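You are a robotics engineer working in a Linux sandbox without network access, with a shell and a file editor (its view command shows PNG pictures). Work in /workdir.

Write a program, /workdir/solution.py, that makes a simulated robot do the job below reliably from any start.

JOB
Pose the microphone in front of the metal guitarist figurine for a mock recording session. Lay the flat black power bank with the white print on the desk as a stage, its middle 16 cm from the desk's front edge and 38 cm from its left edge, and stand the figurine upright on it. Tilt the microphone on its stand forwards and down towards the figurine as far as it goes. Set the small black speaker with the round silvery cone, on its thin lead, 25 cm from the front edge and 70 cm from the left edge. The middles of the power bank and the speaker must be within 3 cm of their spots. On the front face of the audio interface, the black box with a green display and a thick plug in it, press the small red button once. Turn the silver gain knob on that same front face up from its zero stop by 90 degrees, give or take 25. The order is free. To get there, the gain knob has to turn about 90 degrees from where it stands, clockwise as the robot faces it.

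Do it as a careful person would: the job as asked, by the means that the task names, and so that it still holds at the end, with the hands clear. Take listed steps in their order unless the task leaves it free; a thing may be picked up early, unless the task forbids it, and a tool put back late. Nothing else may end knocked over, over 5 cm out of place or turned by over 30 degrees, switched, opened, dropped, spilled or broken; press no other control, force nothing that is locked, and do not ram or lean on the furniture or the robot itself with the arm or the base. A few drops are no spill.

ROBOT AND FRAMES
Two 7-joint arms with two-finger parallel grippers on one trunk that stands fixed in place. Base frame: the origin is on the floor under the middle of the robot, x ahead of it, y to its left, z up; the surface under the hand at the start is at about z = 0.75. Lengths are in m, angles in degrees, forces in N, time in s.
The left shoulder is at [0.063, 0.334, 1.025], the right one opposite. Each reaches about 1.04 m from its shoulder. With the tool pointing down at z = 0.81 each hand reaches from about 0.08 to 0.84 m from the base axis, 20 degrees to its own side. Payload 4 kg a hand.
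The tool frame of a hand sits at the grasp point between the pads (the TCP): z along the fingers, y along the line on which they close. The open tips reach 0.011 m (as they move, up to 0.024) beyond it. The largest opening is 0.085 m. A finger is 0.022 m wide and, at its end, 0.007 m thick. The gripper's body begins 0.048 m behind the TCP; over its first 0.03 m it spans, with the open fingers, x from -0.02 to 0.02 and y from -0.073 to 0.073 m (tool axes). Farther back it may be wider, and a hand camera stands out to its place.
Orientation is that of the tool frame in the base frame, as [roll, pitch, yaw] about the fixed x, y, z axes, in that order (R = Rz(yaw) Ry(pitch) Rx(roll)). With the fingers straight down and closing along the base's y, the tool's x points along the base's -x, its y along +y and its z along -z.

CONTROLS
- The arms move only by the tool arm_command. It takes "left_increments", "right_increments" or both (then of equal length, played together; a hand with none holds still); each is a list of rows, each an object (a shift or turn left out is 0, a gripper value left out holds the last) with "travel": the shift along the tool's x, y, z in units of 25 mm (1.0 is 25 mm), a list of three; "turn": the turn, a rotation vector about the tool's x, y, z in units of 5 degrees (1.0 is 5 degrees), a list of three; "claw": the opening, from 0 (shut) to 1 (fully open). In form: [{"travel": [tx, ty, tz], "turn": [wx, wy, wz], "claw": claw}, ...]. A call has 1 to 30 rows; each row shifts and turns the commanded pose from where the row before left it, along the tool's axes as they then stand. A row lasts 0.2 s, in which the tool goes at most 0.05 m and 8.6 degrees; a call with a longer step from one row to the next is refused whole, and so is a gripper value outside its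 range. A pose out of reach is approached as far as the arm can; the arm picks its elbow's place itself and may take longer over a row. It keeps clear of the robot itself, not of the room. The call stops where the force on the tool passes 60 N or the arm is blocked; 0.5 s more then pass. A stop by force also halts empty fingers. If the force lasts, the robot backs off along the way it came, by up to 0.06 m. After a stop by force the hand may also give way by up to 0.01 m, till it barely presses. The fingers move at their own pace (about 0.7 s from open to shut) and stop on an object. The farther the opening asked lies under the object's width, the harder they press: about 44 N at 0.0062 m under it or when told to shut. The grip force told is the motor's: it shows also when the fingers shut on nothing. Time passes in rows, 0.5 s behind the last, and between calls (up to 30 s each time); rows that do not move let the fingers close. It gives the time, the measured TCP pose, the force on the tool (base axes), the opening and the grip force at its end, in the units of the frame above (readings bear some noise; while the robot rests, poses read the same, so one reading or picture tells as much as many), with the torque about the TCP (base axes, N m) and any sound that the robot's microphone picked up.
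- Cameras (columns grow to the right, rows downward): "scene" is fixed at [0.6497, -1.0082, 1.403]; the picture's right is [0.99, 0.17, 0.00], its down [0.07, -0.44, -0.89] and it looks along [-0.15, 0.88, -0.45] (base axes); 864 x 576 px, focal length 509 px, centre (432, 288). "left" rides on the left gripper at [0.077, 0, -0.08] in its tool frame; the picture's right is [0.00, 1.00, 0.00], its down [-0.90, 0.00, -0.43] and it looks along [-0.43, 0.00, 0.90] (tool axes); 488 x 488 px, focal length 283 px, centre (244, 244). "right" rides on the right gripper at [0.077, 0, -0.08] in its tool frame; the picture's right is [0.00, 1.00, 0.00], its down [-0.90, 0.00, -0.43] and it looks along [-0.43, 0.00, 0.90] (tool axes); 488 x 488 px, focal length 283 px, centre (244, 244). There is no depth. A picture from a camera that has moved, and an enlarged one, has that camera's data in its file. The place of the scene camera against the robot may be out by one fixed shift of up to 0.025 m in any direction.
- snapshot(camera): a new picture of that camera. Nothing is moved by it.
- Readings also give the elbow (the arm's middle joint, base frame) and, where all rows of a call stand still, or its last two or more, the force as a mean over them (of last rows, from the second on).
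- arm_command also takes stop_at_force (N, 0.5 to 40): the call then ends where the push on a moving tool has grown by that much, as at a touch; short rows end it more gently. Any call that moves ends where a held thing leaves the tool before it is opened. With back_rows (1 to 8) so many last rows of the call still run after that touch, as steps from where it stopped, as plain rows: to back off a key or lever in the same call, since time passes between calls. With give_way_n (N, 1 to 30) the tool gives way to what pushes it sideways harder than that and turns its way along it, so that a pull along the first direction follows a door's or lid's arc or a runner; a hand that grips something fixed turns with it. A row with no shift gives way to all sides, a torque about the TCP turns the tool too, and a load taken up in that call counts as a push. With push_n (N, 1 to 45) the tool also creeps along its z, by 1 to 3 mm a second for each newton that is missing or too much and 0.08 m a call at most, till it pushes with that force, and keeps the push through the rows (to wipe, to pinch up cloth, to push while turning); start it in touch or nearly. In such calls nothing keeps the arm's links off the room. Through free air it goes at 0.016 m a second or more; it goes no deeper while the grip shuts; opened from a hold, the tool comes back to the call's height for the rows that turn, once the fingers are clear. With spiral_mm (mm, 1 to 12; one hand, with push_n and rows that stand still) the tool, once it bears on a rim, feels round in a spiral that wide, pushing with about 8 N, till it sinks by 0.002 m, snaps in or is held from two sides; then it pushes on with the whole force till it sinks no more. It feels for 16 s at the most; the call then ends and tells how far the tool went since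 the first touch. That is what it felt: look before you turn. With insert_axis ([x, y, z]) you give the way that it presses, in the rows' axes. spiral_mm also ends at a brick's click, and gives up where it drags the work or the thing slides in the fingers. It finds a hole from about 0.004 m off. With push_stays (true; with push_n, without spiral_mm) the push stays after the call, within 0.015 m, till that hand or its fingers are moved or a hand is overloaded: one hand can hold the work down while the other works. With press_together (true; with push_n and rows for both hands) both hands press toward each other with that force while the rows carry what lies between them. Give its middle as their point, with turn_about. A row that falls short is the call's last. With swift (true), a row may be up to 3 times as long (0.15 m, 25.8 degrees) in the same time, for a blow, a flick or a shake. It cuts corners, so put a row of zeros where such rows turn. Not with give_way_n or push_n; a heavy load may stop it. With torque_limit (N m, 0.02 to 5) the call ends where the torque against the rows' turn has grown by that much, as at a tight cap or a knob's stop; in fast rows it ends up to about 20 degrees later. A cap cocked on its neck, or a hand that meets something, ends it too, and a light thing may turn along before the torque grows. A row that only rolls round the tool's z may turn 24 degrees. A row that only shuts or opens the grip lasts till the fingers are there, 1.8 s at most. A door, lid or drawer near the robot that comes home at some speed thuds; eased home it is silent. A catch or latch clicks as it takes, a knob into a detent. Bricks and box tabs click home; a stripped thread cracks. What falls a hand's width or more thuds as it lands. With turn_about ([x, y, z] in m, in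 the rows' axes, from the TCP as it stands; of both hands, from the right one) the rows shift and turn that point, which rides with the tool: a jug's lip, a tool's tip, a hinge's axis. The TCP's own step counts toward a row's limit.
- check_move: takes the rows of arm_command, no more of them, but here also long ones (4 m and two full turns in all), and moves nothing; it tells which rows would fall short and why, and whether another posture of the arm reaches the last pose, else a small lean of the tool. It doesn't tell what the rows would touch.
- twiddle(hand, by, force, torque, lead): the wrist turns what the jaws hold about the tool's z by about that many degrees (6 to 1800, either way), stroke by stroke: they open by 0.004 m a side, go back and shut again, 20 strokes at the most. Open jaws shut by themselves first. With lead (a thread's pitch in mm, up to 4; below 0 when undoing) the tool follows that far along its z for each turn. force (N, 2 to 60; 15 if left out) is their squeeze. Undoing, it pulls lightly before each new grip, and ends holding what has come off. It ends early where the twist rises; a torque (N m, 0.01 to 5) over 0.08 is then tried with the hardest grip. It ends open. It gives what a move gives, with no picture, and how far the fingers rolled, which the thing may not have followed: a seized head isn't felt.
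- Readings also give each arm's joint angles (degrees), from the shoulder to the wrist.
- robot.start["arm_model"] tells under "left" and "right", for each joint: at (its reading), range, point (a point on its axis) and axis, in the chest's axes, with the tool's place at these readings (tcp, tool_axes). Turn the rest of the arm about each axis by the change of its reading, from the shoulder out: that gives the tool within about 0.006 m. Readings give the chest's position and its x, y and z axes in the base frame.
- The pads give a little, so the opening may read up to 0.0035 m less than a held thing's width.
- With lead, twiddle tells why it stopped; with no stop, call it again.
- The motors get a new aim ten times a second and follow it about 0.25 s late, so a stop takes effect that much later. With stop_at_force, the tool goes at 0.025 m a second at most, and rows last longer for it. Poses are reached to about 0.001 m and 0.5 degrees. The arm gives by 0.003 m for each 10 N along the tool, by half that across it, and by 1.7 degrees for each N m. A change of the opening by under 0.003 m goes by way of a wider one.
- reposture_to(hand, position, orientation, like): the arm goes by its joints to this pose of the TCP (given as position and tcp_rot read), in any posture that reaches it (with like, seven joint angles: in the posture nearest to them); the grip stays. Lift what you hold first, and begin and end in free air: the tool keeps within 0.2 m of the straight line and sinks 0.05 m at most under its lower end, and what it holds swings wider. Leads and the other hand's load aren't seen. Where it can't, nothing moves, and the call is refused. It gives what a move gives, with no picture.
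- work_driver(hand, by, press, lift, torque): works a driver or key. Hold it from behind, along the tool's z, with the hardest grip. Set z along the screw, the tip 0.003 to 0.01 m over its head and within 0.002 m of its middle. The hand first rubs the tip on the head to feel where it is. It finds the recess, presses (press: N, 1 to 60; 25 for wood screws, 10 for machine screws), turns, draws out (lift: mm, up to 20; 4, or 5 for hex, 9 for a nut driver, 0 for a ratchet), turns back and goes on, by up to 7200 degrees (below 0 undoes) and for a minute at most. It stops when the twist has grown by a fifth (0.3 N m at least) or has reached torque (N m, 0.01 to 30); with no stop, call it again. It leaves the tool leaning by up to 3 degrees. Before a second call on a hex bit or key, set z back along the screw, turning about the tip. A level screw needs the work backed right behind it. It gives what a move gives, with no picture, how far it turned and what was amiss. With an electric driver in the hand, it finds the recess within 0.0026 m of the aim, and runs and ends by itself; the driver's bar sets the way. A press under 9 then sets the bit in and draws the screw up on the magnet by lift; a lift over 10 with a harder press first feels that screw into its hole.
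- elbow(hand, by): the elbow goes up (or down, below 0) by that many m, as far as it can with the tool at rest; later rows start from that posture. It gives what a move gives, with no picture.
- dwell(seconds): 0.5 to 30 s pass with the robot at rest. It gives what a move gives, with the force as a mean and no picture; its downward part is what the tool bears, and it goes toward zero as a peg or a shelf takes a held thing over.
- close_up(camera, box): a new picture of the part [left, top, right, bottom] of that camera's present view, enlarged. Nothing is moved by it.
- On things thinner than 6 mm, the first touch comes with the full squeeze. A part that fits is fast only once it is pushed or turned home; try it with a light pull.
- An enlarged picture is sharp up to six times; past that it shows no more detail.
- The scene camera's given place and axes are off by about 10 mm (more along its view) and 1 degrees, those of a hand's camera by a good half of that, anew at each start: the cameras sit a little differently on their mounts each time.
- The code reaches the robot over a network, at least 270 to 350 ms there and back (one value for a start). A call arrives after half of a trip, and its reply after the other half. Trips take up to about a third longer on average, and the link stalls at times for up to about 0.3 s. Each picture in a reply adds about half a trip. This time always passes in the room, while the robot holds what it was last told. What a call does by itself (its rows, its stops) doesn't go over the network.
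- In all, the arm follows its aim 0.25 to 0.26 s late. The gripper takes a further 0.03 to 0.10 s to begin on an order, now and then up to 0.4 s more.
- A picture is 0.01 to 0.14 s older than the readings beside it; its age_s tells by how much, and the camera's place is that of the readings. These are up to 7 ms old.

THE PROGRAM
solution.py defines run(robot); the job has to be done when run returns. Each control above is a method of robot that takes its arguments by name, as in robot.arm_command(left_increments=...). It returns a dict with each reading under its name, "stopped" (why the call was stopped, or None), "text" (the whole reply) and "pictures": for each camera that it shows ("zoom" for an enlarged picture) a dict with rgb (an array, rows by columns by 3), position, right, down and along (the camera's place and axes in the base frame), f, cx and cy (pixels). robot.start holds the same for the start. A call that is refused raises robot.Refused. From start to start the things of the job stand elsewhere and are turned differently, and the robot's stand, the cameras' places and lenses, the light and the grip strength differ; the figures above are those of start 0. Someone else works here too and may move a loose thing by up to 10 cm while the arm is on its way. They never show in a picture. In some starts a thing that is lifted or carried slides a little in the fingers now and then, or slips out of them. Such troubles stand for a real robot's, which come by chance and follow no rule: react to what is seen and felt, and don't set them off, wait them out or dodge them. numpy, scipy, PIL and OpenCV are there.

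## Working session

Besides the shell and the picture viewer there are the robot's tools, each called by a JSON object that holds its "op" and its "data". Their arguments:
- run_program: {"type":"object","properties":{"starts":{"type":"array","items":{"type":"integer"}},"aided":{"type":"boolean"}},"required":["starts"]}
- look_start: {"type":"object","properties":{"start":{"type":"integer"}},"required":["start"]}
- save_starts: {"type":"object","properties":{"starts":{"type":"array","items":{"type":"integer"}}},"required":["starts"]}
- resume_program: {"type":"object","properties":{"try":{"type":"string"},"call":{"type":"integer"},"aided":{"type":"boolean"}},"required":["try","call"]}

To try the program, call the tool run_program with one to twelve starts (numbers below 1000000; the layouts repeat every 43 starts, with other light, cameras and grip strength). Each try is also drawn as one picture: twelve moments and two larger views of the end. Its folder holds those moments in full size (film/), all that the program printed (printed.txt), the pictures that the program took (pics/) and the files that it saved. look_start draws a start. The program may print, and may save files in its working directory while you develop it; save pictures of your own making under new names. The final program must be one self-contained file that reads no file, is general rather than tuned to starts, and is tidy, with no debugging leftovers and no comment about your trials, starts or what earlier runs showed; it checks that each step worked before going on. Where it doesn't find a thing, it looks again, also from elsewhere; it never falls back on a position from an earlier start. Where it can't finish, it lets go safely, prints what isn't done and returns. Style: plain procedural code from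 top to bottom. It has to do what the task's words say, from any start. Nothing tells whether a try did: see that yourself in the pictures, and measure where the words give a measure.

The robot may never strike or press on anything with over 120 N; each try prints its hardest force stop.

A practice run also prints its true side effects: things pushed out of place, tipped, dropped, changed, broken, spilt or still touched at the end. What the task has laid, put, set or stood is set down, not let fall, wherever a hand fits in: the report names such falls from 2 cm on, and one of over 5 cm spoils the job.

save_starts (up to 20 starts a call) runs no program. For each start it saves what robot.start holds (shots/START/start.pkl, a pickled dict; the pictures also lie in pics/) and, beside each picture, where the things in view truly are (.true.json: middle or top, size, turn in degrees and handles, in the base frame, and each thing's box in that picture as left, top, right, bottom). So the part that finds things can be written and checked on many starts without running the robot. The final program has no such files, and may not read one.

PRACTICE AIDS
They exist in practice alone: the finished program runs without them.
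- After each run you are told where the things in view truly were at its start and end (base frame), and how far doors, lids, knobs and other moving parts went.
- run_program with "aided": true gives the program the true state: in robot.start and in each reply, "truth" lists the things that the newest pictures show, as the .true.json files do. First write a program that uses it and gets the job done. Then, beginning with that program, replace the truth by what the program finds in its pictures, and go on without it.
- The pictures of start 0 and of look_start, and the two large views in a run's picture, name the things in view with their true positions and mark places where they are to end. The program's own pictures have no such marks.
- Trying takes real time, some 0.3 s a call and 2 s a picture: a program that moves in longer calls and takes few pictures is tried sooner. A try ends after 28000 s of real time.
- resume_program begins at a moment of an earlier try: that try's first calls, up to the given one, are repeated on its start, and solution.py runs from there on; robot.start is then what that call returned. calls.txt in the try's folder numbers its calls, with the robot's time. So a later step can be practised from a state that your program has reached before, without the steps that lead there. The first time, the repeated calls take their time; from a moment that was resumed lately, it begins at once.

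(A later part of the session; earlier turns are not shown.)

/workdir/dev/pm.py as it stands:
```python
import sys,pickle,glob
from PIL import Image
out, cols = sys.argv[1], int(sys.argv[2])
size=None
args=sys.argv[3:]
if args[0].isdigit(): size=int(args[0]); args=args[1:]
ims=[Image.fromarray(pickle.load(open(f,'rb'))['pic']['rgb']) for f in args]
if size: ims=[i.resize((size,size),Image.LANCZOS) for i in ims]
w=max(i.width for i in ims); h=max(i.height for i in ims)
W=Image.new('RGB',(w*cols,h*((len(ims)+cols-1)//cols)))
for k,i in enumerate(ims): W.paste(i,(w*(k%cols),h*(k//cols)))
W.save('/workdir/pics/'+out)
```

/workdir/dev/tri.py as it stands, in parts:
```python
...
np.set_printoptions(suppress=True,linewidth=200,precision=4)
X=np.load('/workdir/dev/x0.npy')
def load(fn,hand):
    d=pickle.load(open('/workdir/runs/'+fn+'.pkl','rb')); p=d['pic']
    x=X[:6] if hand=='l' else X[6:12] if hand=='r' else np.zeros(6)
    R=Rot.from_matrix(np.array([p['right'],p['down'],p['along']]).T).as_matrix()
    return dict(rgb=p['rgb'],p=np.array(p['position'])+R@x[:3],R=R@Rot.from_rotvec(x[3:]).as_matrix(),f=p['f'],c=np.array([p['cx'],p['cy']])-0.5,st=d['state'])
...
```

View /workdir/pics/a.png

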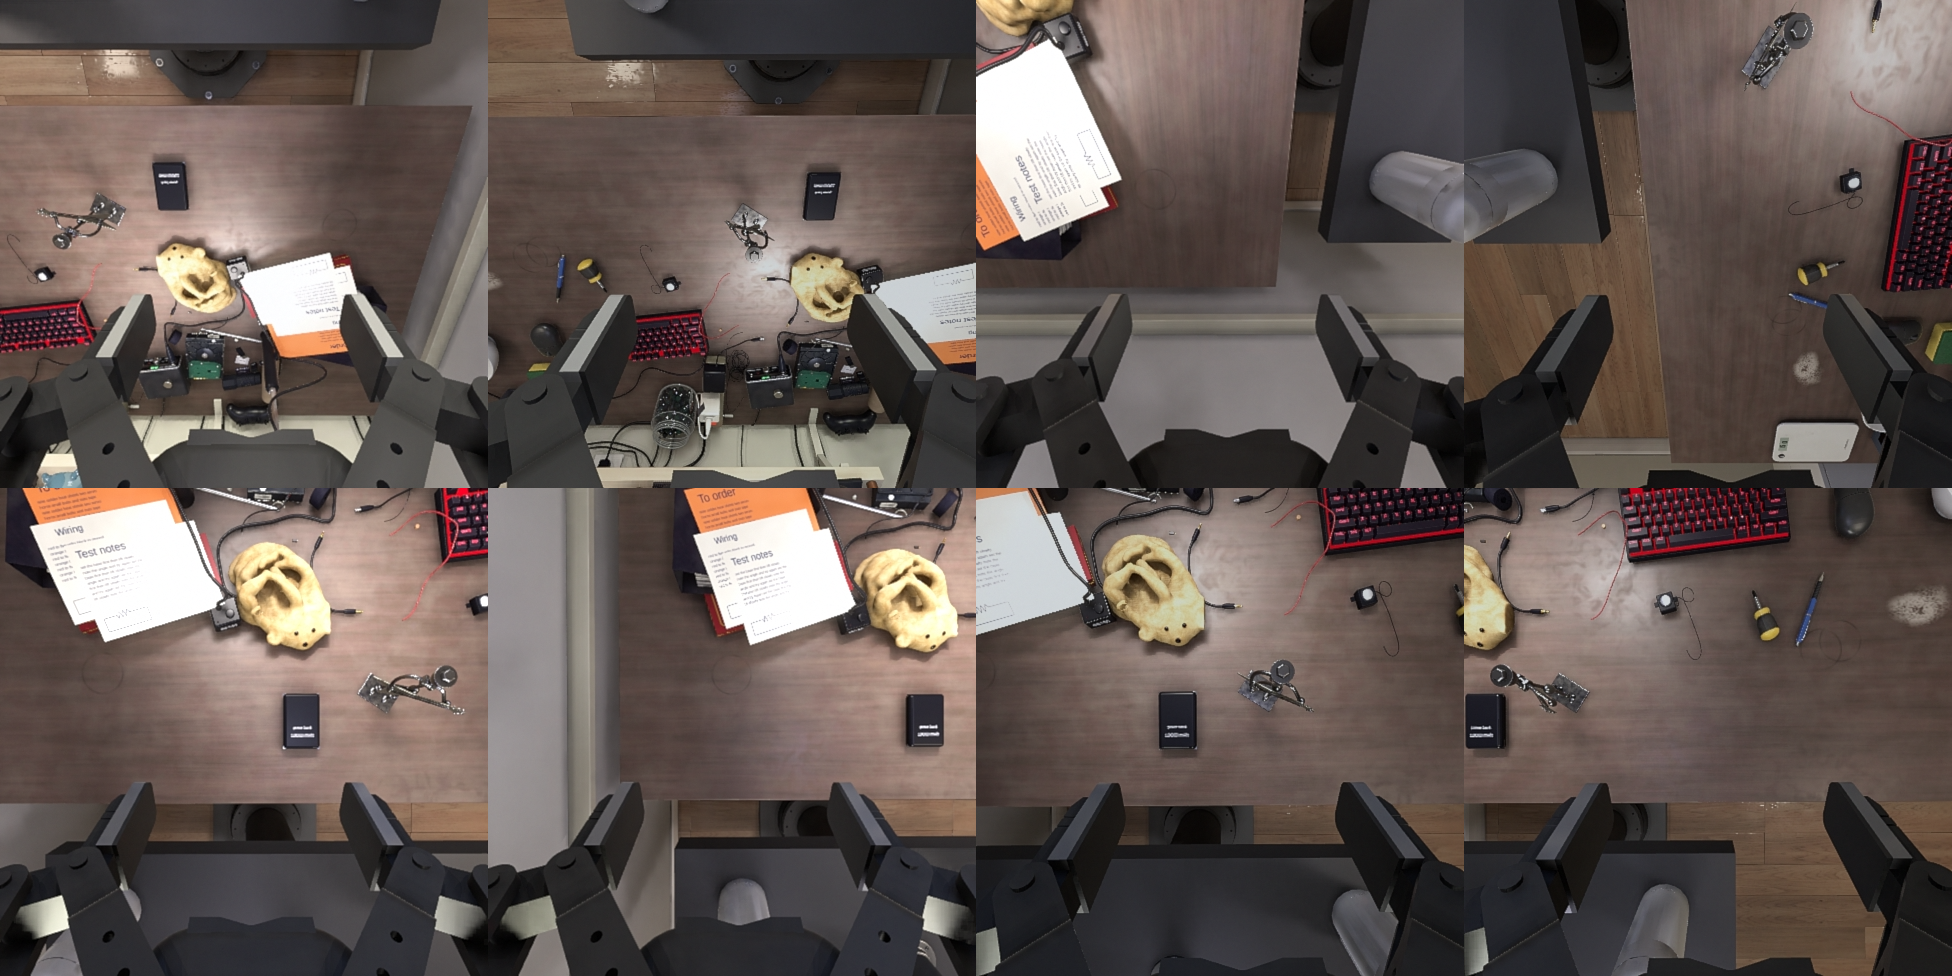

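```bash
cd /workdir; python dev/pm.py a.png 5 390 runs/008_start1/{07,08,09,15,16,17,18,19,25,26,27,28,29,30,31}*.pkl; python dev/pm.py b.png 5 390 runs/008_start1/{32,33,34,35,36,37,38,39,40,41,42,43,44,45,46}*.pkl
```

```text
(no output)
```

View /workdir/pics/a.png

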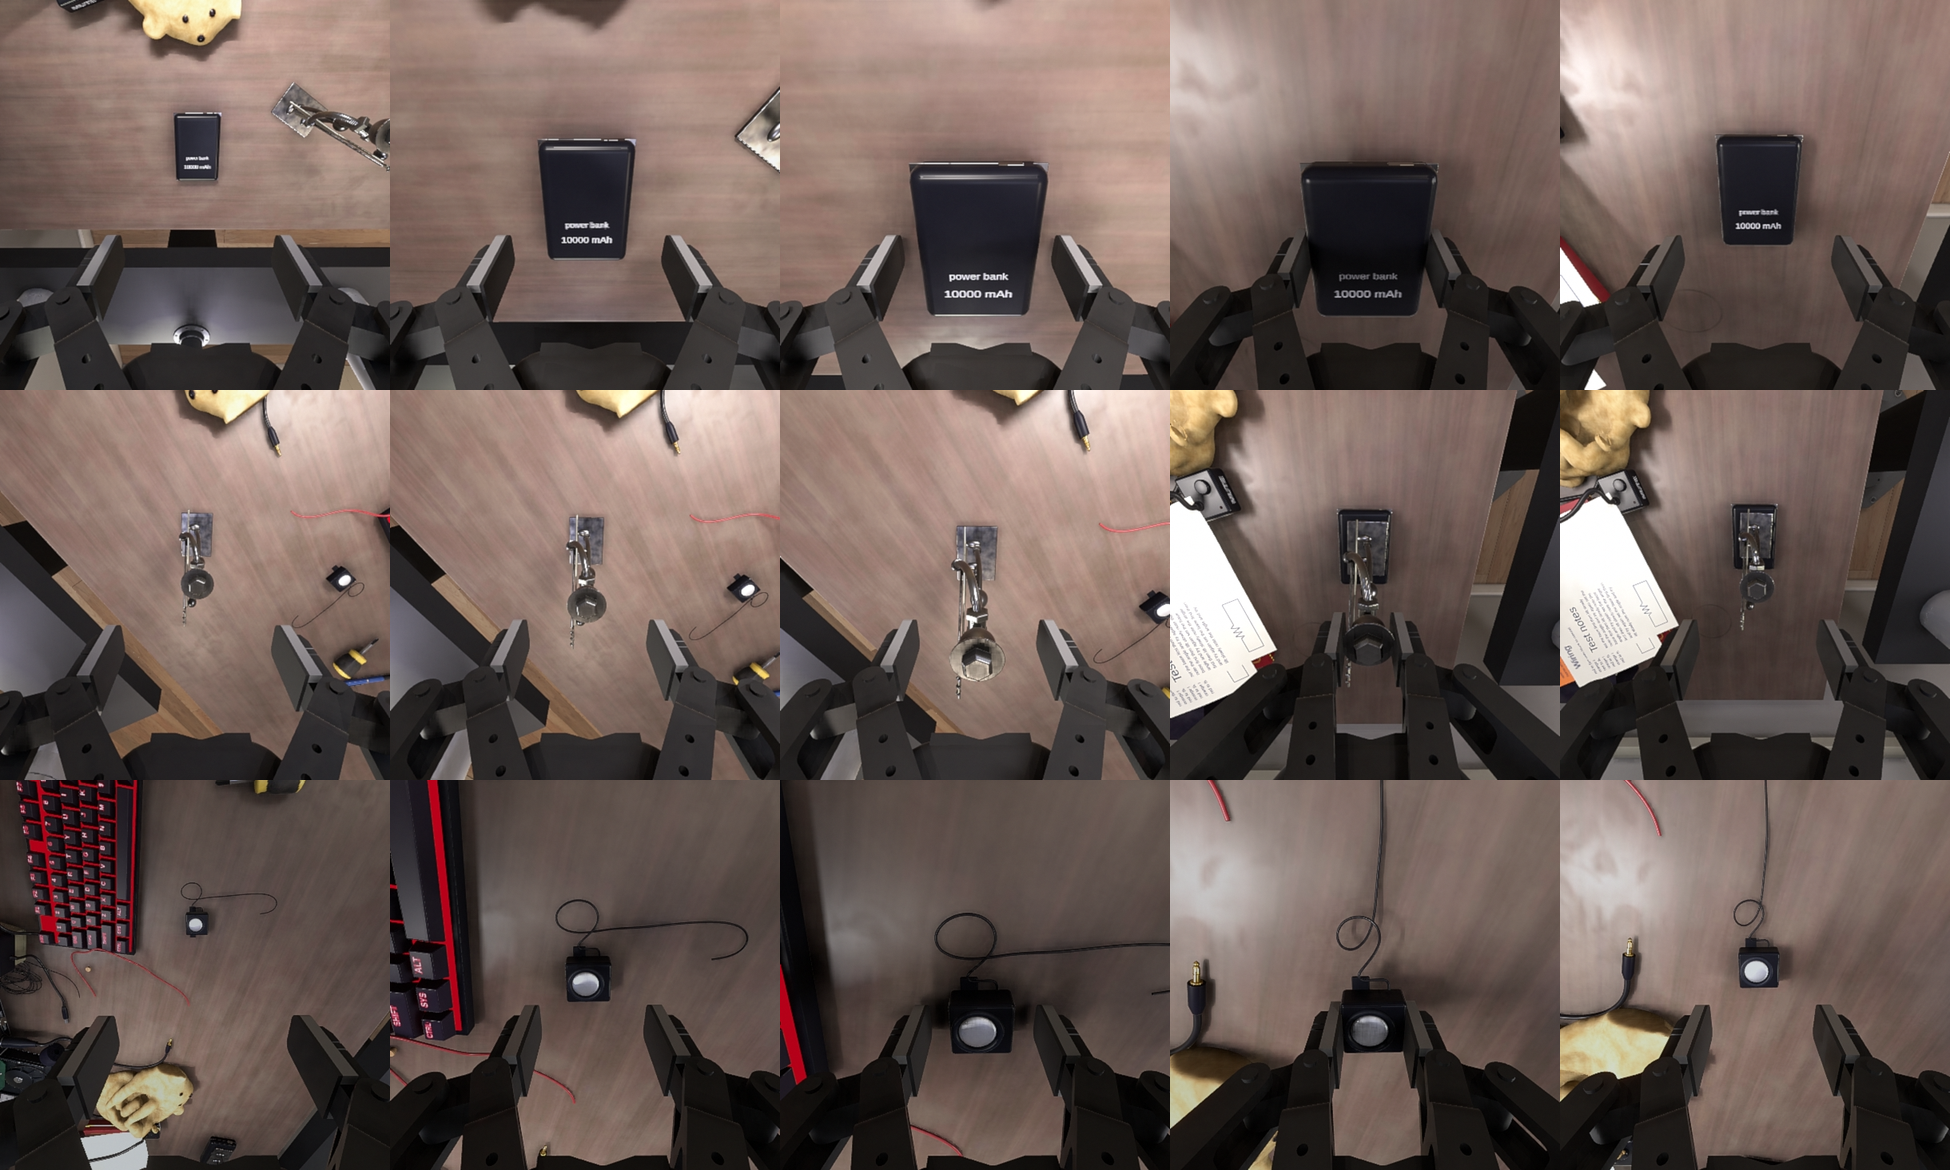

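View /workdir/pics/b.png

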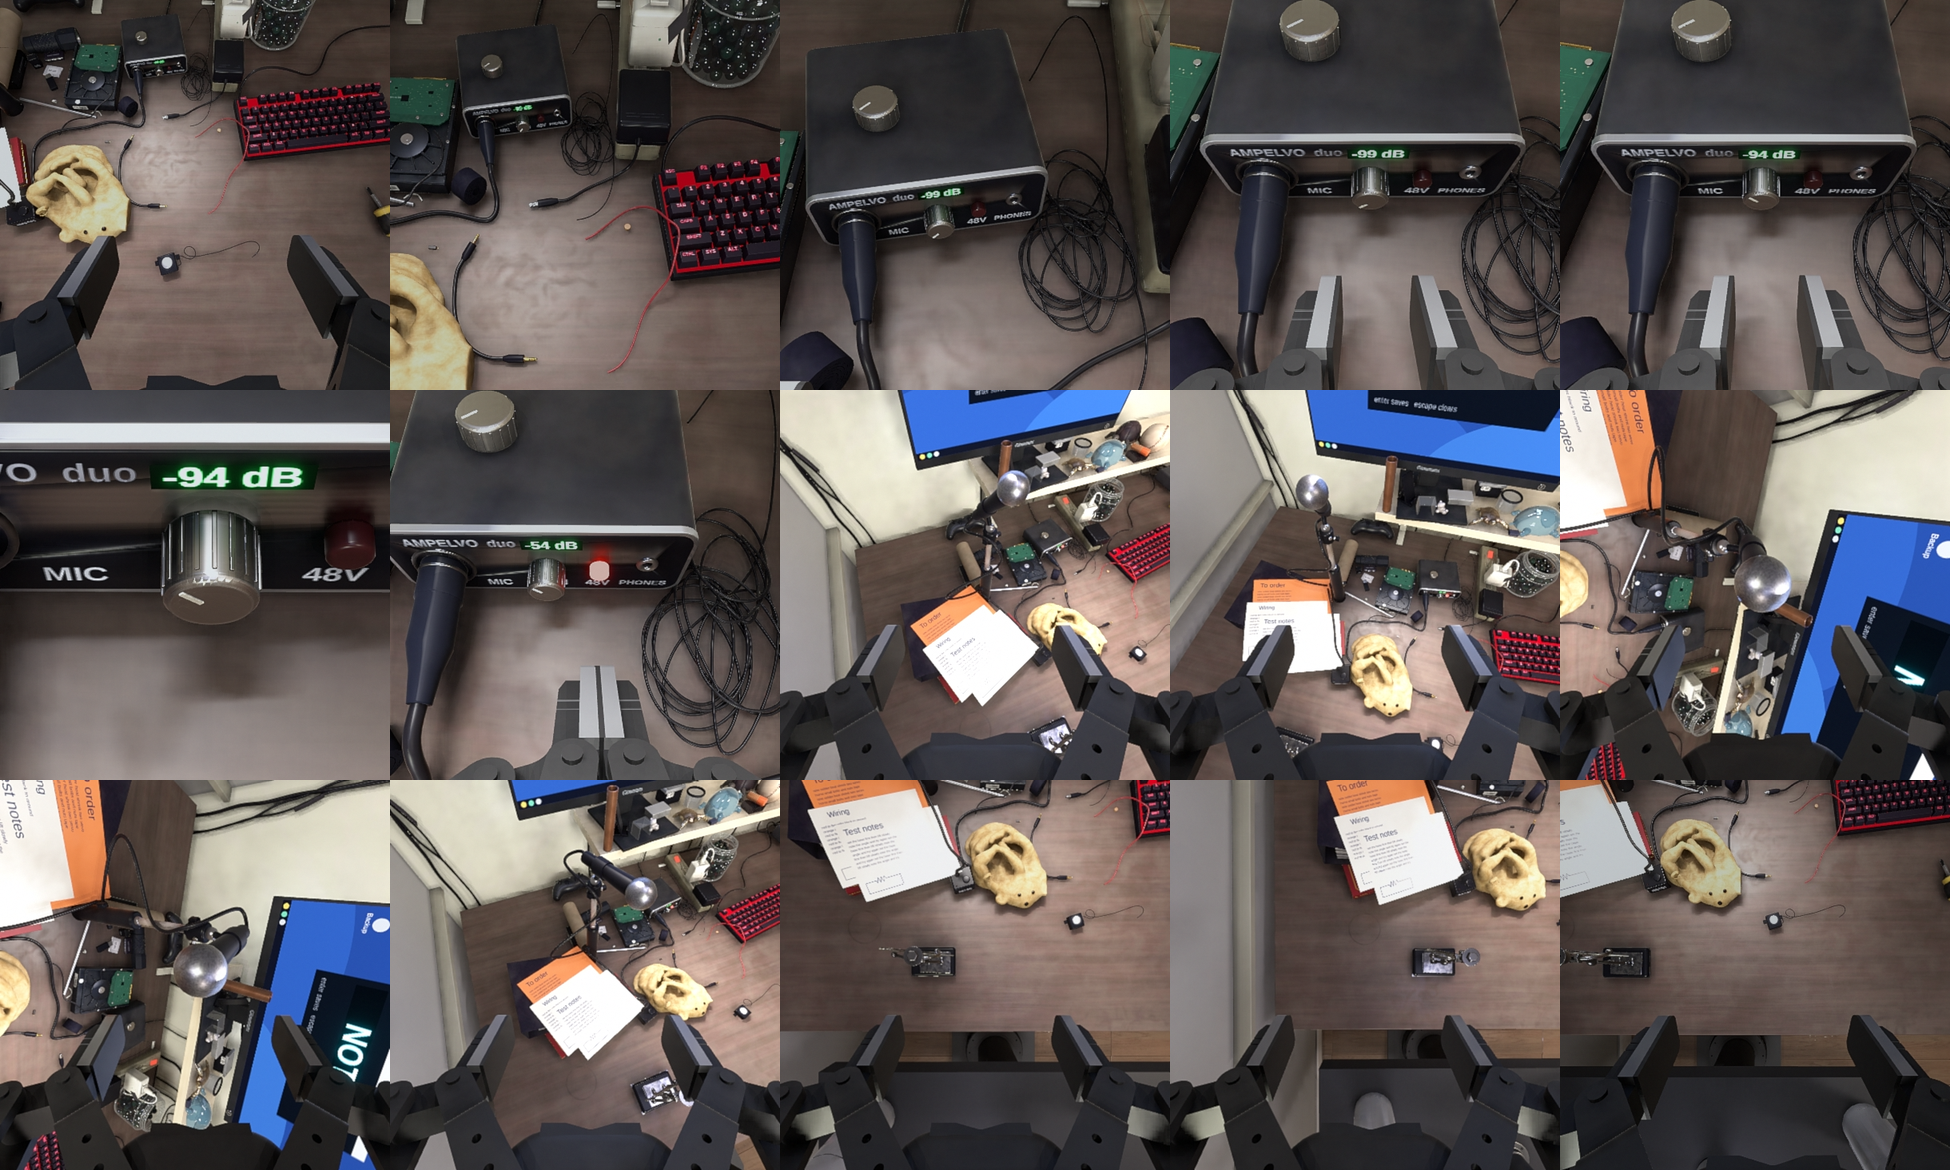

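```bash
cd /workdir; cat > dev/ev.py <<'E'
import glob,pickle,numpy as np,re
from scipy.spatial.transform import Rotation
np.set_printoptions(suppress=True,precision=1,linewidth=200)
N={'p':'power bank','g':'guitarist figurine','s':'small speaker'}
for d in sorted(glob.glob('runs/00[78]_*')):
    first={}; out=[]
    for f in sorted(glob.glob(d+'/*.pkl')):
        D=pickle.load(open(f,'rb')); st=D['state']; n=f.split('_')[-1][:-4]
        T={t['name']:t for t in st['truth']}
        for k in N.values():
            if k in T: first.setdefault(k,T[k])
        if n[1:] in('at','held') and n[0] in N:
            t=T[N[n[0]]]; h=D['hand']; R=Rotation.from_euler('xyz',st[h+'_tcp_rot'],degrees=True).as_matrix()
            rel=R.T@(np.array(t['centre'])-st[h+'_position'])*1000
            if n[1:]=='at':
                r0=rel; out.append(f"{n[0]} moved {np.linalg.norm(np.array(t['centre'])-first[t['name']]['centre'])*1000:.0f}")
            else: out.append(f"slid {(rel-r0).round(0)} tilt {t['tilt']};")
    print(d[5:],' '.join(out))
E
python dev/ev.py; python - <<'E'
import pickle,numpy as np
am=pickle.load(open('/workdir/shots/0/start.pkl','rb'))['arm_model']
for k,v in am['left'].items(): print(k,np.round(v,3).tolist())
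E
```

```text
007_start4 p moved 0 slid [-0.  0.  0.] tilt 0; g moved 0 slid [-0.  0.  0.] tilt 0; s moved 0 slid [0. 0. 1.] tilt 1;
008_start0 p moved 0 slid [-1.  0.  1.] tilt 0; g moved 0 slid [-0. -1.  1.] tilt 1; s moved 0 slid [1. 1. 0.] tilt 1;
008_start1 p moved 0 slid [19. 19. 23.] tilt 0; p moved 80 slid [-0.  1.  1.] tilt 0; g moved 0 slid [-16.  65.  41.] tilt 1; g moved 28 slid [-1.  0.  6.] tilt 0; s moved 0 slid [-0.  1.  1.] tilt 0;
008_start11 p moved 0 slid [ 1. -1.  0.] tilt 0; g moved 0 slid [ 0. -1.  1.] tilt 0; s moved 0 slid [-3. -2.  1.] tilt 0;
008_start15 p moved 0 slid [ 0. -1.  0.] tilt 0; g moved 0 slid [-1. -0.  1.] tilt 0; s moved 0 slid [1. 1. 1.] tilt 0;
008_start18 p moved 0 slid [ 1. -0. -0.] tilt 0; g moved 0 slid [-1. -0.  1.] tilt 0; s moved 0 slid [-0. -3.  0.] tilt 0;
008_start2 p moved 0 slid [0. 0. 1.] tilt 0; g moved 0 slid [-0. -0.  1.] tilt 0; s moved 0 slid [ 0. -1.  0.] tilt 1;
008_start3 p moved 0 slid [-1.  1. -0.] tilt 0; g moved 0 slid [-1. -0.  1.] tilt 0; s moved 0 slid [-0. -1. -0.] tilt 0;
008_start5 p moved 0 slid [-0. -1.  1.] tilt 0; g moved 0 slid [-1. -0.  1.] tilt 0; s moved 0 slid [ 0. -1.  1.] tilt 0;
008_start6 p moved 0 slid [ 32. -23.  23.] tilt 0; p moved 178 slid [1. 1. 1.] tilt 0; g moved 0 slid [0. 0. 1.] tilt 0; s moved 0 slid [ 0. -1.  0.] tilt 1;
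008_start7 p moved 0 slid [-1. -0.  1.] tilt 0; g moved 0 slid [-0. -5. 40.] tilt 0; g moved 5 slid [-0. -1.  2.] tilt 0; s moved 0 slid [-0. -0.  3.] tilt 2;
008_start8 p moved 0 slid [ 0.  1. -0.] tilt 0; g moved 0 slid [0. 0. 0.] tilt 0; s moved 0 slid [-1.  1.  1.] tilt 1;
008_start9 p moved 0 slid [-0.  0.  1.] tilt 0; g moved 0 slid [0. 1. 1.] tilt 1; s moved 0 slid [-1. -3.  1.] tilt 1;
at [33.79, 16.12, -9.83, 50.91, 2.98, 113.16, 137.95]
range [[-175.0, 175.0], [-126.0, 126.0], [-175.0, 175.0], [2.0, 145.0], [-175.0, 175.0], [-117.0, 117.0], [-175.0, 175.0]]
point [[0.06, 0.33, -0.128], [0.063, 0.334, 0.0], [0.115, 0.307, 0.202], [0.159, 0.27, 0.404], [0.297, 0.137, 0.487], [0.369, 0.072, 0.528], [0.369, 0.072, 0.361]]
axis [[0.0, 0.0, -1.0], [0.556, 0.831, 0.0], [0.231, -0.154, 0.961], [0.684, 0.728, -0.047], [0.682, -0.616, 0.394], [0.67, 0.742, 0.0], [0.0, 0.0, -1.0]]Traceback (most recent call last):
  File "<stdin>", line 3, in <module>
    return _wrapfunc(a, 'round', decimals=decimals, out=out)
    return _wrapit(obj, method, *args, **kwds)
    result = getattr(arr, method)(*args, **kwds)
numpy._core._exceptions._UFuncOutputCastingError: Cannot cast ufunc 'multiply' output from dtype('float64') to dtype('bool') with casting rule 'same_kind'
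```

```bash
cd /workdir; cat > dev/cal1.py <<'E'
import pickle, numpy as np, cv2, itertools, time, sys, glob
from scipy.spatial.transform import Rotation as Rot
from scipy.optimize import least_squares
np.set_printoptions(suppress=True,linewidth=200,precision=1)
def load(f):
    d=pickle.load(open(f,'rb')); p=d['pic']
    return dict(rgb=p['rgb'],p=np.array(p['position']),R=Rot.from_matrix(np.array([p['right'],p['down'],p['along']]).T).as_matrix(),f=p['f'],c=np.array([p['cx'],p['cy']])-0.5,hand=d['hand'][0],st=d['state'],n=f.split('/')[-1][:-4])
sift=cv2.SIFT_create(contrastThreshold=0.02,enable_precise_upscale=True)
mask=np.full((488,488),255,np.uint8)
cv2.fillPoly(mask,[np.array([[0,350],[90,265],[185,265],[185,410],[303,410],[303,265],[398,265],[488,350],[488,488],[0,488]])],0)
def cam(v,x):
    x=x[:6] if v['hand']=='l' else x[6:12]
    return v['p']+v['R']@x[:3], v['R']@Rot.from_rotvec(x[3:]).as_matrix()
def epi(a,b,ra,rb,x):
    pa,Ra=cam(a,x); pb,Rb=cam(b,x)
    A=ra@Ra.T; B=rb@Rb.T; t=pb-pa
    nA=np.cross(t,A); nB=np.cross(t,B)
    return 283*(nA*B).sum(1)/np.sqrt(((nA@Rb)[:,:2]**2).sum(1)+((nB@Ra)[:,:2]**2).sum(1))
def cal(V):
    for v in V:
        if 'd' in v: continue
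        k,d=sift.detectAndCompute(cv2.cvtColor(v['rgb'],cv2.COLOR_RGB2GRAY),mask)
        v['kp']=np.array([x.pt for x in k]); v['d']=d
        v['ray']=np.c_[(v['kp']-v['c'])/v['f'],np.ones(len(k))]
    P=[]; bf=cv2.BFMatcher()
    for a,b in itertools.combinations(V,2):
        if np.linalg.norm(a['p']-b['p'])<0.05: continue
        m=[(x.queryIdx,x.trainIdx) for x,y in bf.knnMatch(a['d'],b['d'],k=2) if x.distance<0.75*y.distance]
        if not m: continue
        m=np.array(m); ra,rb=a['ray'][m[:,0]],b['ray'][m[:,1]]
        ok=abs(epi(a,b,ra,rb,np.zeros(12)))<25
        if ok.sum()>8: P.append((a,b,ra[ok],rb[ok]))
    x=np.zeros(12)
    for sc in (5,1.5,0.4):
        r=least_squares(lambda x:np.concatenate([epi(*p,x) for p in P]+[x/0.02*0.3]),x,loss='cauchy',f_scale=sc,x_scale=0.01); x=r.x
    sd=np.sqrt(np.diag(np.linalg.inv(r.jac.T@r.jac)))*0.3
    return x,sd,(abs(r.fun)<0.7).sum()
if __name__=='__main__':
  out={}
  for d in sorted(glob.glob('runs/00[78]_*')):
    A=[load(f) for f in sorted(glob.glob(d+'/*.pkl'))]
    x,sd,n=cal(A[:8])
    y,sd2,n2=cal([v for v in A if v['n'][3:] in('startleft','startright','survey','phigh','shigh','pfar','mic','micdone','gdone')])
    out[d]=(x,y)
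    print(d,round(A[0]['f']),round(A[1]['f']),n,n2); print('  all ',y*1000); print('  diff',(x-y)*1000)
  print(sd*1000,sd2*1000)
  pickle.dump(out,open('dev/cal.pkl','wb'))
E
time python dev/cal1.py
```

```text
runs/007_start4 283 283 337 1060
  all  [  1.8  -1.    0.2   2.  -16.2   6.3   2.8   0.7   8.4  -6.2  -2.9  -5.5]
  diff [ 0.1 -0.9  1.1 -1.2 -0.1 -1.6  3.9 -2.  -0.2 -3.6 -5.2 -5.5]
runs/008_start0 283 283 432 1112
  all  [ 3.2 -1.4  3.3 -1.  -7.7  2.9  1.1 -6.5 -7.7 -8.7 -3.4  0.2]
  diff [ 0.4  0.5  1.7  1.8 -0.6 -0.6  2.   1.2  0.1  1.3 -3.1 -2.4]
runs/008_start1 283 283 450 1369
  all  [ -2.2   0.4 -17.1   1.    0.3   0.6   1.3   3.8   3.    7.2  -8.5   3.5]
  diff [-1.9  0.6  3.4  2.1  2.7  2.1 -4.5  3.1  2.1  5.1  6.5  0.7]
runs/008_start11 283 283 428 1245
  all  [  0.1   0.5  -4.1  -6.6  -2.5  -4.7   0.2  -3.    4.7  -2.4   3.8 -10.2]
  diff [ 0.1  0.4  1.2  1.2 -0.3  0.2  0.5  0.   0.9  0.3 -0.7 -0.1]
runs/008_start15 283 283 464 1450
  all  [-5.2  4.5 -9.9  4.6 -8.7  5.2  7.8 -3.7 -9.4 -5.3  2.  10.1]
  diff [-0.2  2.2  1.2  4.   0.1  0.7 -1.1  0.7 -0.6  0.3  1.8  0.4]
runs/008_start18 283 283 375 1361
  all  [ -3.9   1.3   4.5   6.3   6.3  -1.3   2.3   0.4   8.1 -12.9  -0.3   2.2]
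  diff [-0.8 -0.8  2.6 -0.2  0.3 -0.2  0.1 -0.7  2.8  0.2 -0.1 -0.1]
runs/008_start2 283 283 393 1073
  all  [ -0.3  -3.6 -13.8   9.1  -2.5  -3.8   3.5   5.5 -17.7   1.1   1.6  -2.9]
  diff [-0.2  1.3  5.4  3.6 -0.2 -0.2 -0.4  1.4  4.1  3.1  0.9 -0.3]
runs/008_start3 283 283 446 1339
  all  [-2.1  4.9  2.4  2.4  1.   4.  -2.5  5.6  3.7  4.8 -3.1  3.5]
  diff [-1.7 -2.2  0.1 -3.9  3.   0.6  1.4  0.7  0.4  1.1 -1.9 -1.5]
runs/008_start5 283 283 412 1162
  all  [-0.1 -4.8  3.4 -2.3  0.9 -4.8 -2.   2.6 -3.7 -4.3 -7.4  2.1]
  diff [ 1.9 -0.4 -1.4 -0.8 -2.7 -1.6  0.7  1.4 -1.5  1.6 -1.2 -0.7]
runs/008_start6 283 283 448 1310
  all  [ 0.7 -0.7  3.2 -1.3  0.6 -7.8 -4.2 -8.8  1.2 -3.4  4.5 -5. ]
  diff [-0.1 -0.1  0.  -0.1 -0.3  0.9  2.2  0.9  0.6  1.7 -3.7 -0.2]
runs/008_start7 283 283 711 1844
  all  [ -1.1   5.3  -6.8 -11.3   2.8  -3.6  -0.3   1.    9.2   8.2  16.9  -6.2]
  diff [ 1.3  1.1 -0.8  1.6 -1.9 -0.7  0.5 -0.4 -1.2 -1.  -0.9  0. ]
runs/008_start8 283 283 468 1236
  all  [ -3.5   1.5  -3.1   2.7   2.7   0.5   2.6   6.9  -0.8 -11.8   8.2   3.7]
  diff [ 0.4 -0.3  2.5  0.5 -0.8 -1.3 -1.4 -0.9  1.3 -0.9  2.2  0.1]
runs/008_start9 283 283 353 1031
  all  [ 0.9  0.9  7.2  8.6 -4.3 -5.4 -1.5  2.3 -0.3 -6.6  3.2  8.8]
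  diff [-0.9 -0.3  1.   0.1  1.8 -1.7 -6.7  5.3  0.8  9.1 10.7  2.8]
[0.6 0.6 0.7 1.  1.  0.6 0.4 0.6 0.7 0.9 0.5 0.6] [0.2 0.2 0.2 0.3 0.3 0.2 0.4 0.2 0.3 0.4 0.6 0.3]
real	0m35.898s
user	0m59.219s
sys	0m1.585s
```

```bash
cd /workdir; cat > dev/core.py <<'E'
import itertools
import cv2
import numpy as np
from scipy.optimize import least_squares
from scipy.spatial.transform import Rotation

DESK_Z = 0.75
X, Y, UP = np.eye(3)

def turn(axis, degrees):
    return Rotation.from_rotvec(np.multiply.outer(degrees, axis), degrees=True).as_matrix()

def line(start, end, count, radius=0.0):
    start, end = np.array(start, float), np.array(end, float)
    points = start + np.outer((np.arange(count) + 0.5) / count, end - start)
    return np.c_[points / 1000, np.tile(end - start, (count, 1)), np.full(count, radius / 1000)]

def rod(start, end, count, radius):
    return np.vstack([line(start, end, count, radius), line(end, start, count, radius)])

def ring(centre, axis, count, radius):
    spokes = turn(axis, np.arange(count) * 360 / count) @ Y
    return np.c_[(centre + radius * spokes) / 1000, np.cross(axis, spokes), np.zeros(count)]

def ball(centre, count, radius):
    ways = turn(UP, np.arange(count) * 137.5) @ turn(Y, np.degrees(np.arcsin(np.linspace(-0.98, 0.98, count)))) @ X
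    return np.c_[np.tile(centre, (count, 1)) / 1000, ways, np.full(count, radius / 1000)]

def rectangle(length, width, height, count, radius=0.0):
    x, y = length / 2 - radius, width / 2 - radius
    corners = [(x, y, height), (-x, y, height), (-x, -y, height), (x, -y, height)]
    return np.vstack([line(corners[i - 1], corners[i], count, radius) for i in range(4)])

def edge_field(rgb, free, blur, floor=0.01):
    image = cv2.GaussianBlur(np.sqrt(rgb.astype(np.float32) / 255 + 0.03), (0, 0), blur)
    gy, gx = np.gradient(image, axis=(0, 1))
    xx, yy, xy = (gx * gx).sum(2), (gy * gy).sum(2), (gx * gy).sum(2)
    strongest = cv2.dilate(xx + yy, np.ones((5, 5))) + (floor / blur) ** 2
    return np.dstack([(xx - yy) / strongest, 2 * xy / strongest, np.ones_like(xx)]) * free[..., None]

def pixels(view, points):
    q = (points - view['eye']) @ view['axes']
    return q[..., :2] / np.maximum(q[..., 2:], 1e-3) * view['f'] + view['centre']

def sample(image, at):
    return cv2.remap(image, np.float32(at), None, cv2.INTER_LINEAR)

def agreement(views, shape, poses, field):
    poses, shape = np.float32(poses), np.float32(shape)
    spin = np.float32(turn(UP, poses[:, 3]))
    total = seen = 0
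    for view in views:
        into = np.float32(view['axes'].T) @ spin
        x, y, z = (into @ shape[:, :3].T + np.float32((poses[:, :3] - view['eye']) @ view['axes'])[..., None]).transpose(1, 0, 2)
        u, v, w = (into @ shape[:, 3:6].T).transpose(1, 0, 2)
        a, b, c = y * w - z * v, z * u - x * w, x * v - y * u
        across = a * a + b * b + 1e-12
        out = shape[:, 6] / np.sqrt(across + c * c)
        scale = view['f'] / np.maximum(z + out * c, 1e-3)
        edges = cv2.remap(view[field], (x + out * a) * scale + view['centre'][0], (y + out * b) * scale + view['centre'][1], cv2.INTER_LINEAR)
        total = total + ((edges[..., 0] * (a * a - b * b) + edges[..., 1] * 2 * a * b) / across).mean(1)
        seen = seen + edges[..., 2].mean(1)
    return total / np.maximum(seen, min(0.8 * len(views), 2.5))

def refine(views, shape, pose, spread):
    random = np.random.default_rng(0)
    spread = np.array(spread, float)
    for field in ['soft'] * 4 + ['sharp'] * 5:
        poses = np.vstack([pose, pose + random.normal(size=(200, 4)) * spread])
        scores = agreement(views, shape, poses, field)
        pose, spread = poses[scores.argmax()], spread * 0.65
    return pose, scores.max()

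def search(views, shape, xs, ys, zs, yaws, keep=6):
    grid = [np.atleast_1d(g) for g in (xs, ys, zs, yaws)]
    poses = np.stack(np.meshgrid(*grid), -1).reshape(-1, 4)
    step = np.array([g[1] - g[0] if len(g) > 1 else 0 for g in grid])
    few = shape[::max(1, len(shape) // 30)]
    scores = np.concatenate([agreement(views, few, poses[i:i + 2000], 'soft') for i in range(0, len(poses), 2000)])
    found = []
    for _ in range(keep):
        best = poses[scores.argmax()]
        found.append(refine(views, shape, best, step * 0.6))
        scores[(abs(poses - best) <= 2.5 * step).all(1)] = -1
    return sorted(found, key=lambda f: -f[1])
E
cat > dev/dv.py <<'E'
import pickle,glob,sys,time
sys.path.insert(0,'/workdir/dev')
from core import *
np.set_printoptions(suppress=True,linewidth=200,precision=3)
GRIP=np.array([[0,355],[100,285],[165,285],[165,370],[130,420],[358,420],[320,370],[320,285],[385,285],[488,355],[488,488],[0,488]])
RUNS=sorted(glob.glob('/workdir/runs/00[78]_*'))
def load(f,cal=None,mask=True,floor=0.01):
    d=pickle.load(open(f,'rb')); p=d['pic']; st=d['state']; h=d['hand']
    R=Rotation.from_matrix(np.array([p['right'],p['down'],p['along']]).T).as_matrix()
    x=np.zeros(6) if cal is None else cal[h]
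    free=np.ones(p['rgb'].shape[:2],np.float32)
    if mask and p['f']<300: cv2.fillPoly(free,[GRIP],0)
    v=dict(rgb=p['rgb'],eye=np.array(p['position'])+R@x[:3],axes=R@Rotation.from_rotvec(x[3:]).as_matrix(),f=float(p['f']),centre=np.float32([p['cx'],p['cy']])-0.5,hand=h,st=st,n=f.split('/')[-1][3:-4],free=free)
    v['soft']=edge_field(v['rgb'],free,1.8,floor); v['sharp']=edge_field(v['rgb'],free,0.8,floor)
    v['tcp']=np.array(st[h+'_position']); v['tool']=Rotation.from_euler('xyz',st[h+'_tcp_rot'],degrees=True).as_matrix()
    v['T']={t['name']:t for t in st.get('truth',[])}
    return v
def files(run,*names): return [f for f in sorted(glob.glob(run+'/*.pkl')) if f.split('/')[-1].split('_',1)[-1][:-4] in names]
def outline(v,shape,pose):
    R=turn(UP,pose[3]); P=shape[:,:3]@R.T+pose[:3]; N=np.cross(P-v['eye'],shape[:,3:6]@R.T)
    return pixels(v,P+shape[:,6:7]*N/np.linalg.norm(N,axis=1)[:,None])
def crop(v,shape,pose,size=300,text='',pad=1.3,dots=True):
    uv=outline(v,shape,pose); c=(uv.max(0)+uv.min(0))/2; s=size/(np.ptp(uv,axis=0).max()*pad+8)
    M=np.array([[s,0,size/2-s*c[0]],[0,s,size/2-s*c[1]]])
    im=cv2.warpAffine(v['rgb'],M,(size,size),flags=cv2.INTER_CUBIC)
    im=((im/255)**0.75*255).astype(np.uint8)
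    if dots:
        for p in uv*s+M[:,2]: cv2.circle(im,tuple((p*16).astype(int).tolist()),18,(0,255,0),-1,cv2.LINE_AA,4)
    cv2.putText(im,text,(3,14),0,0.45,(255,255,0),1,cv2.LINE_AA)
    return im
def sheet(ims,cols,name='a.png'):
    ims=list(ims); ims+= [np.zeros_like(ims[0])]*(-len(ims)%cols)
    cv2.imwrite('/workdir/pics/'+name,np.vstack([np.hstack(ims[i:i+cols]) for i in range(0,len(ims),cols)])[...,::-1])
E
cat > dev/f1.py <<'E'
from dv import *
def fingers(w):
    parts=[]
    for s in (1,-1):
        i,m,o=s*w/2,s*(w/2+1.2),s*(w/2+6.6)
        parts+=[line((11,m,-25),(11,m,8),8),line((11,o,-25),(11,o,8),8),line((-11,i,-25),(-11,i,8),8),line((-8,i,11),(8,i,11),8),line((11,m,-26.2),(11,o,-26.2),4),line((9.5,i,11),(9.5,o,11),4)]
    return np.vstack(parts)
C=pickle.load(open('/workdir/dev/cal.pkl','rb')); ims=[]
for r in RUNS:
    A=[load(f,mask=False) for f in files(r,'startleft','startright','survey')]
    for k,h in enumerate(('left','right')):
        V=[dict(v,eye=(v['eye']-v['tcp'])@v['tool'],axes=v['tool'].T@v['axes']) for v in A if v['hand']==h]
        if r==RUNS[0]:
            for v in V: print(v['eye']*1000,Rotation.from_matrix(v['axes']).as_euler('xyz',degrees=True))
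        Rn=Rotation.from_euler('xyz',[-25.5,0,90],degrees=True).as_matrix()
        V=[dict(v,eye=np.array([0.077,0,-0.08]),axes=Rn) for v in V]
        g=np.arange(-0.024,0.0241,0.0015); t=time.time()
        F=search(V,fingers(85),g,g[4:-4],g,0,keep=3)
        p,s=F[0]
        y=C[r[9:]][1][6*k:6*k+6]
        # what SIFT-all predicts for the apparent shift of the fingers
        q=(np.array([0,0,-0.005])-V[0]['eye'])@Rn
        pred=(q-y[:3])@Rotation.from_rotvec(y[3:]).as_matrix()-q
        print(r[13:],h[0],(p[:3]@Rn*1000).round(1),'minus sift',((p[:3]@Rn-pred)*1000).round(1),[round(float(f[1]),2) for f in F],round(time.time()-t,1))
        if len(ims)<6: ims.append(crop(V[2],fingers(85)[:40] if k else fingers(85)[40:],p,500))
sheet(ims,3)
E
cd dev; python f1.py
```

```text
[ 78.1  -0.5 -80.3] [-25.512   0.095  90.071]
[ 77.119   0.941 -80.668] [-25.458   0.008  89.943]
[ 76.209   0.839 -81.047] [-25.496  -0.07   90.093]
[ 76.209   0.68  -81.046] [-25.519  -0.154  90.086]
/007_start4 l [ 0.6  1.  -1.1] minus sift [ 0.5 -0.2 -0.9] [0.63, 0.3, 0.28] 0.2
[ 75.7   0.1 -78.3] [-25.517   0.094  90.046]
[ 77.407   0.784 -78.405] [-25.507   0.043  89.815]
[ 77.326   0.129 -77.85 ] [-25.512   0.012  90.095]
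[ 77.192   0.057 -77.803] [-25.495   0.172  90.076]
/007_start4 r [ 0.6  0.2 -9.1] minus sift [ 3.3  1.4 -0.9] [0.6, 0.26, 0.26] 0.2
/008_start0 l [-2.2  1.4 -4. ] minus sift [ 0.1  0.1 -0.8] [0.59, 0.28, 0.25] 0.2
/008_start0 r [-1.2  6.4  7.9] minus sift [-0.5  0.8 -0.2] [0.58, 0.57, 0.31] 0.2
/008_start1 l [ 1.8 -0.4 12.8] minus sift [-0.4 -0.1 -4.2] [0.68, 0.68, 0.3] 0.2
/008_start1 r [ 4.2 -3.5 -3.5] minus sift [ 4.6 -0.5 -0.2] [0.59, 0.59, 0.34] 0.2
/008_start11 l [ 0.5 -1.4  3.6] minus sift [ 0.5 -0.2 -0.7] [0.59, 0.59, 0.32] 0.2
/008_start11 r [-1.9  2.4 -8.6] minus sift [-1.  -0.3 -4. ] [0.48, 0.48, 0.27] 0.2
/008_start15 l [ 6.2 -4.3  9.3] minus sift [-0.2 -0.3 -0.3] [0.66, 0.66, 0.33] 0.2
/008_start15 r [-7.   2.5  6.8] minus sift [ 0.7 -0.7 -2.8] [0.59, 0.33, 0.33] 0.2
/008_start18 l [ 3.5 -1.1 -5.4] minus sift [ 0.2 -0.4 -0.7] [0.66, 0.32, 0.31] 0.2
/008_start18 r [-2.8 -1.8 -8.1] minus sift [-0.6 -0.1 -0.5] [0.56, 0.3, 0.28] 0.2
/008_start2 l [ 0.1  4.7 12.9] minus sift [-0.4  0.1 -0.4] [0.53, 0.53, 0.28] 0.2
/008_start2 r [-4.4 -6.7 12.9] minus sift [-0.7 -1.3 -4.8] [0.61, 0.61, 0.31] 0.2
/008_start3 l [ 2.5 -4.8 -3.6] minus sift [ 0.4 -0.2 -1.1] [0.59, 0.3, 0.28] 0.2
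/008_start3 r [ 3.4 -4.3 -4.6] minus sift [ 0.4  0.8 -0.7] [0.64, 0.64, 0.3] 0.2
/008_start5 l [ 0.   3.5 -3.9] minus sift [ 0.3 -1.  -0.6] [0.56, 0.56, 0.31] 0.2
/008_start5 r [ 3.8 -2.6  3. ] minus sift [ 1.   0.5 -0.8] [0.64, 0.31, 0.29] 0.2
/008_start6 l [-0.7 -0.1 -3.3] minus sift [ 0.4 -0.7 -0.1] [0.56, 0.3, 0.28] 0.2
/008_start6 r [ 2.2  8.  -2.4] minus sift [-1.4 -0.5 -1.4] [0.62, 0.3, 0.3] 0.2
/008_start7 l [ 1.1 -6.3  6. ] minus sift [ 0.4  0.2 -1.2] [0.66, 0.66, 0.35] 0.2
/008_start7 r [ -1.4  -0.1 -11.6] minus sift [ 0.   0.2 -2.1] [0.56, 0.56, 0.27] 0.2
/008_start8 l [ 3.1 -1.2  2.3] minus sift [-0.1  0.  -0.7] [0.62, 0.62, 0.35] 0.2
/008_start8 r [-2.9 -7.9 -0.5] minus sift [ 0.5  0.2 -1.6] [0.56, 0.56, 0.33] 0.2
/008_start9 l [ 0.  -0.6 -8.2] minus sift [ 0.7 -0.5 -0.7] [0.52, 0.52, 0.3] 0.2
/008_start9 r [ 1.3 -3.1 -1.2] minus sift [-0.3 -0.1 -1.7] [0.55, 0.55, 0.33] 0.2
```

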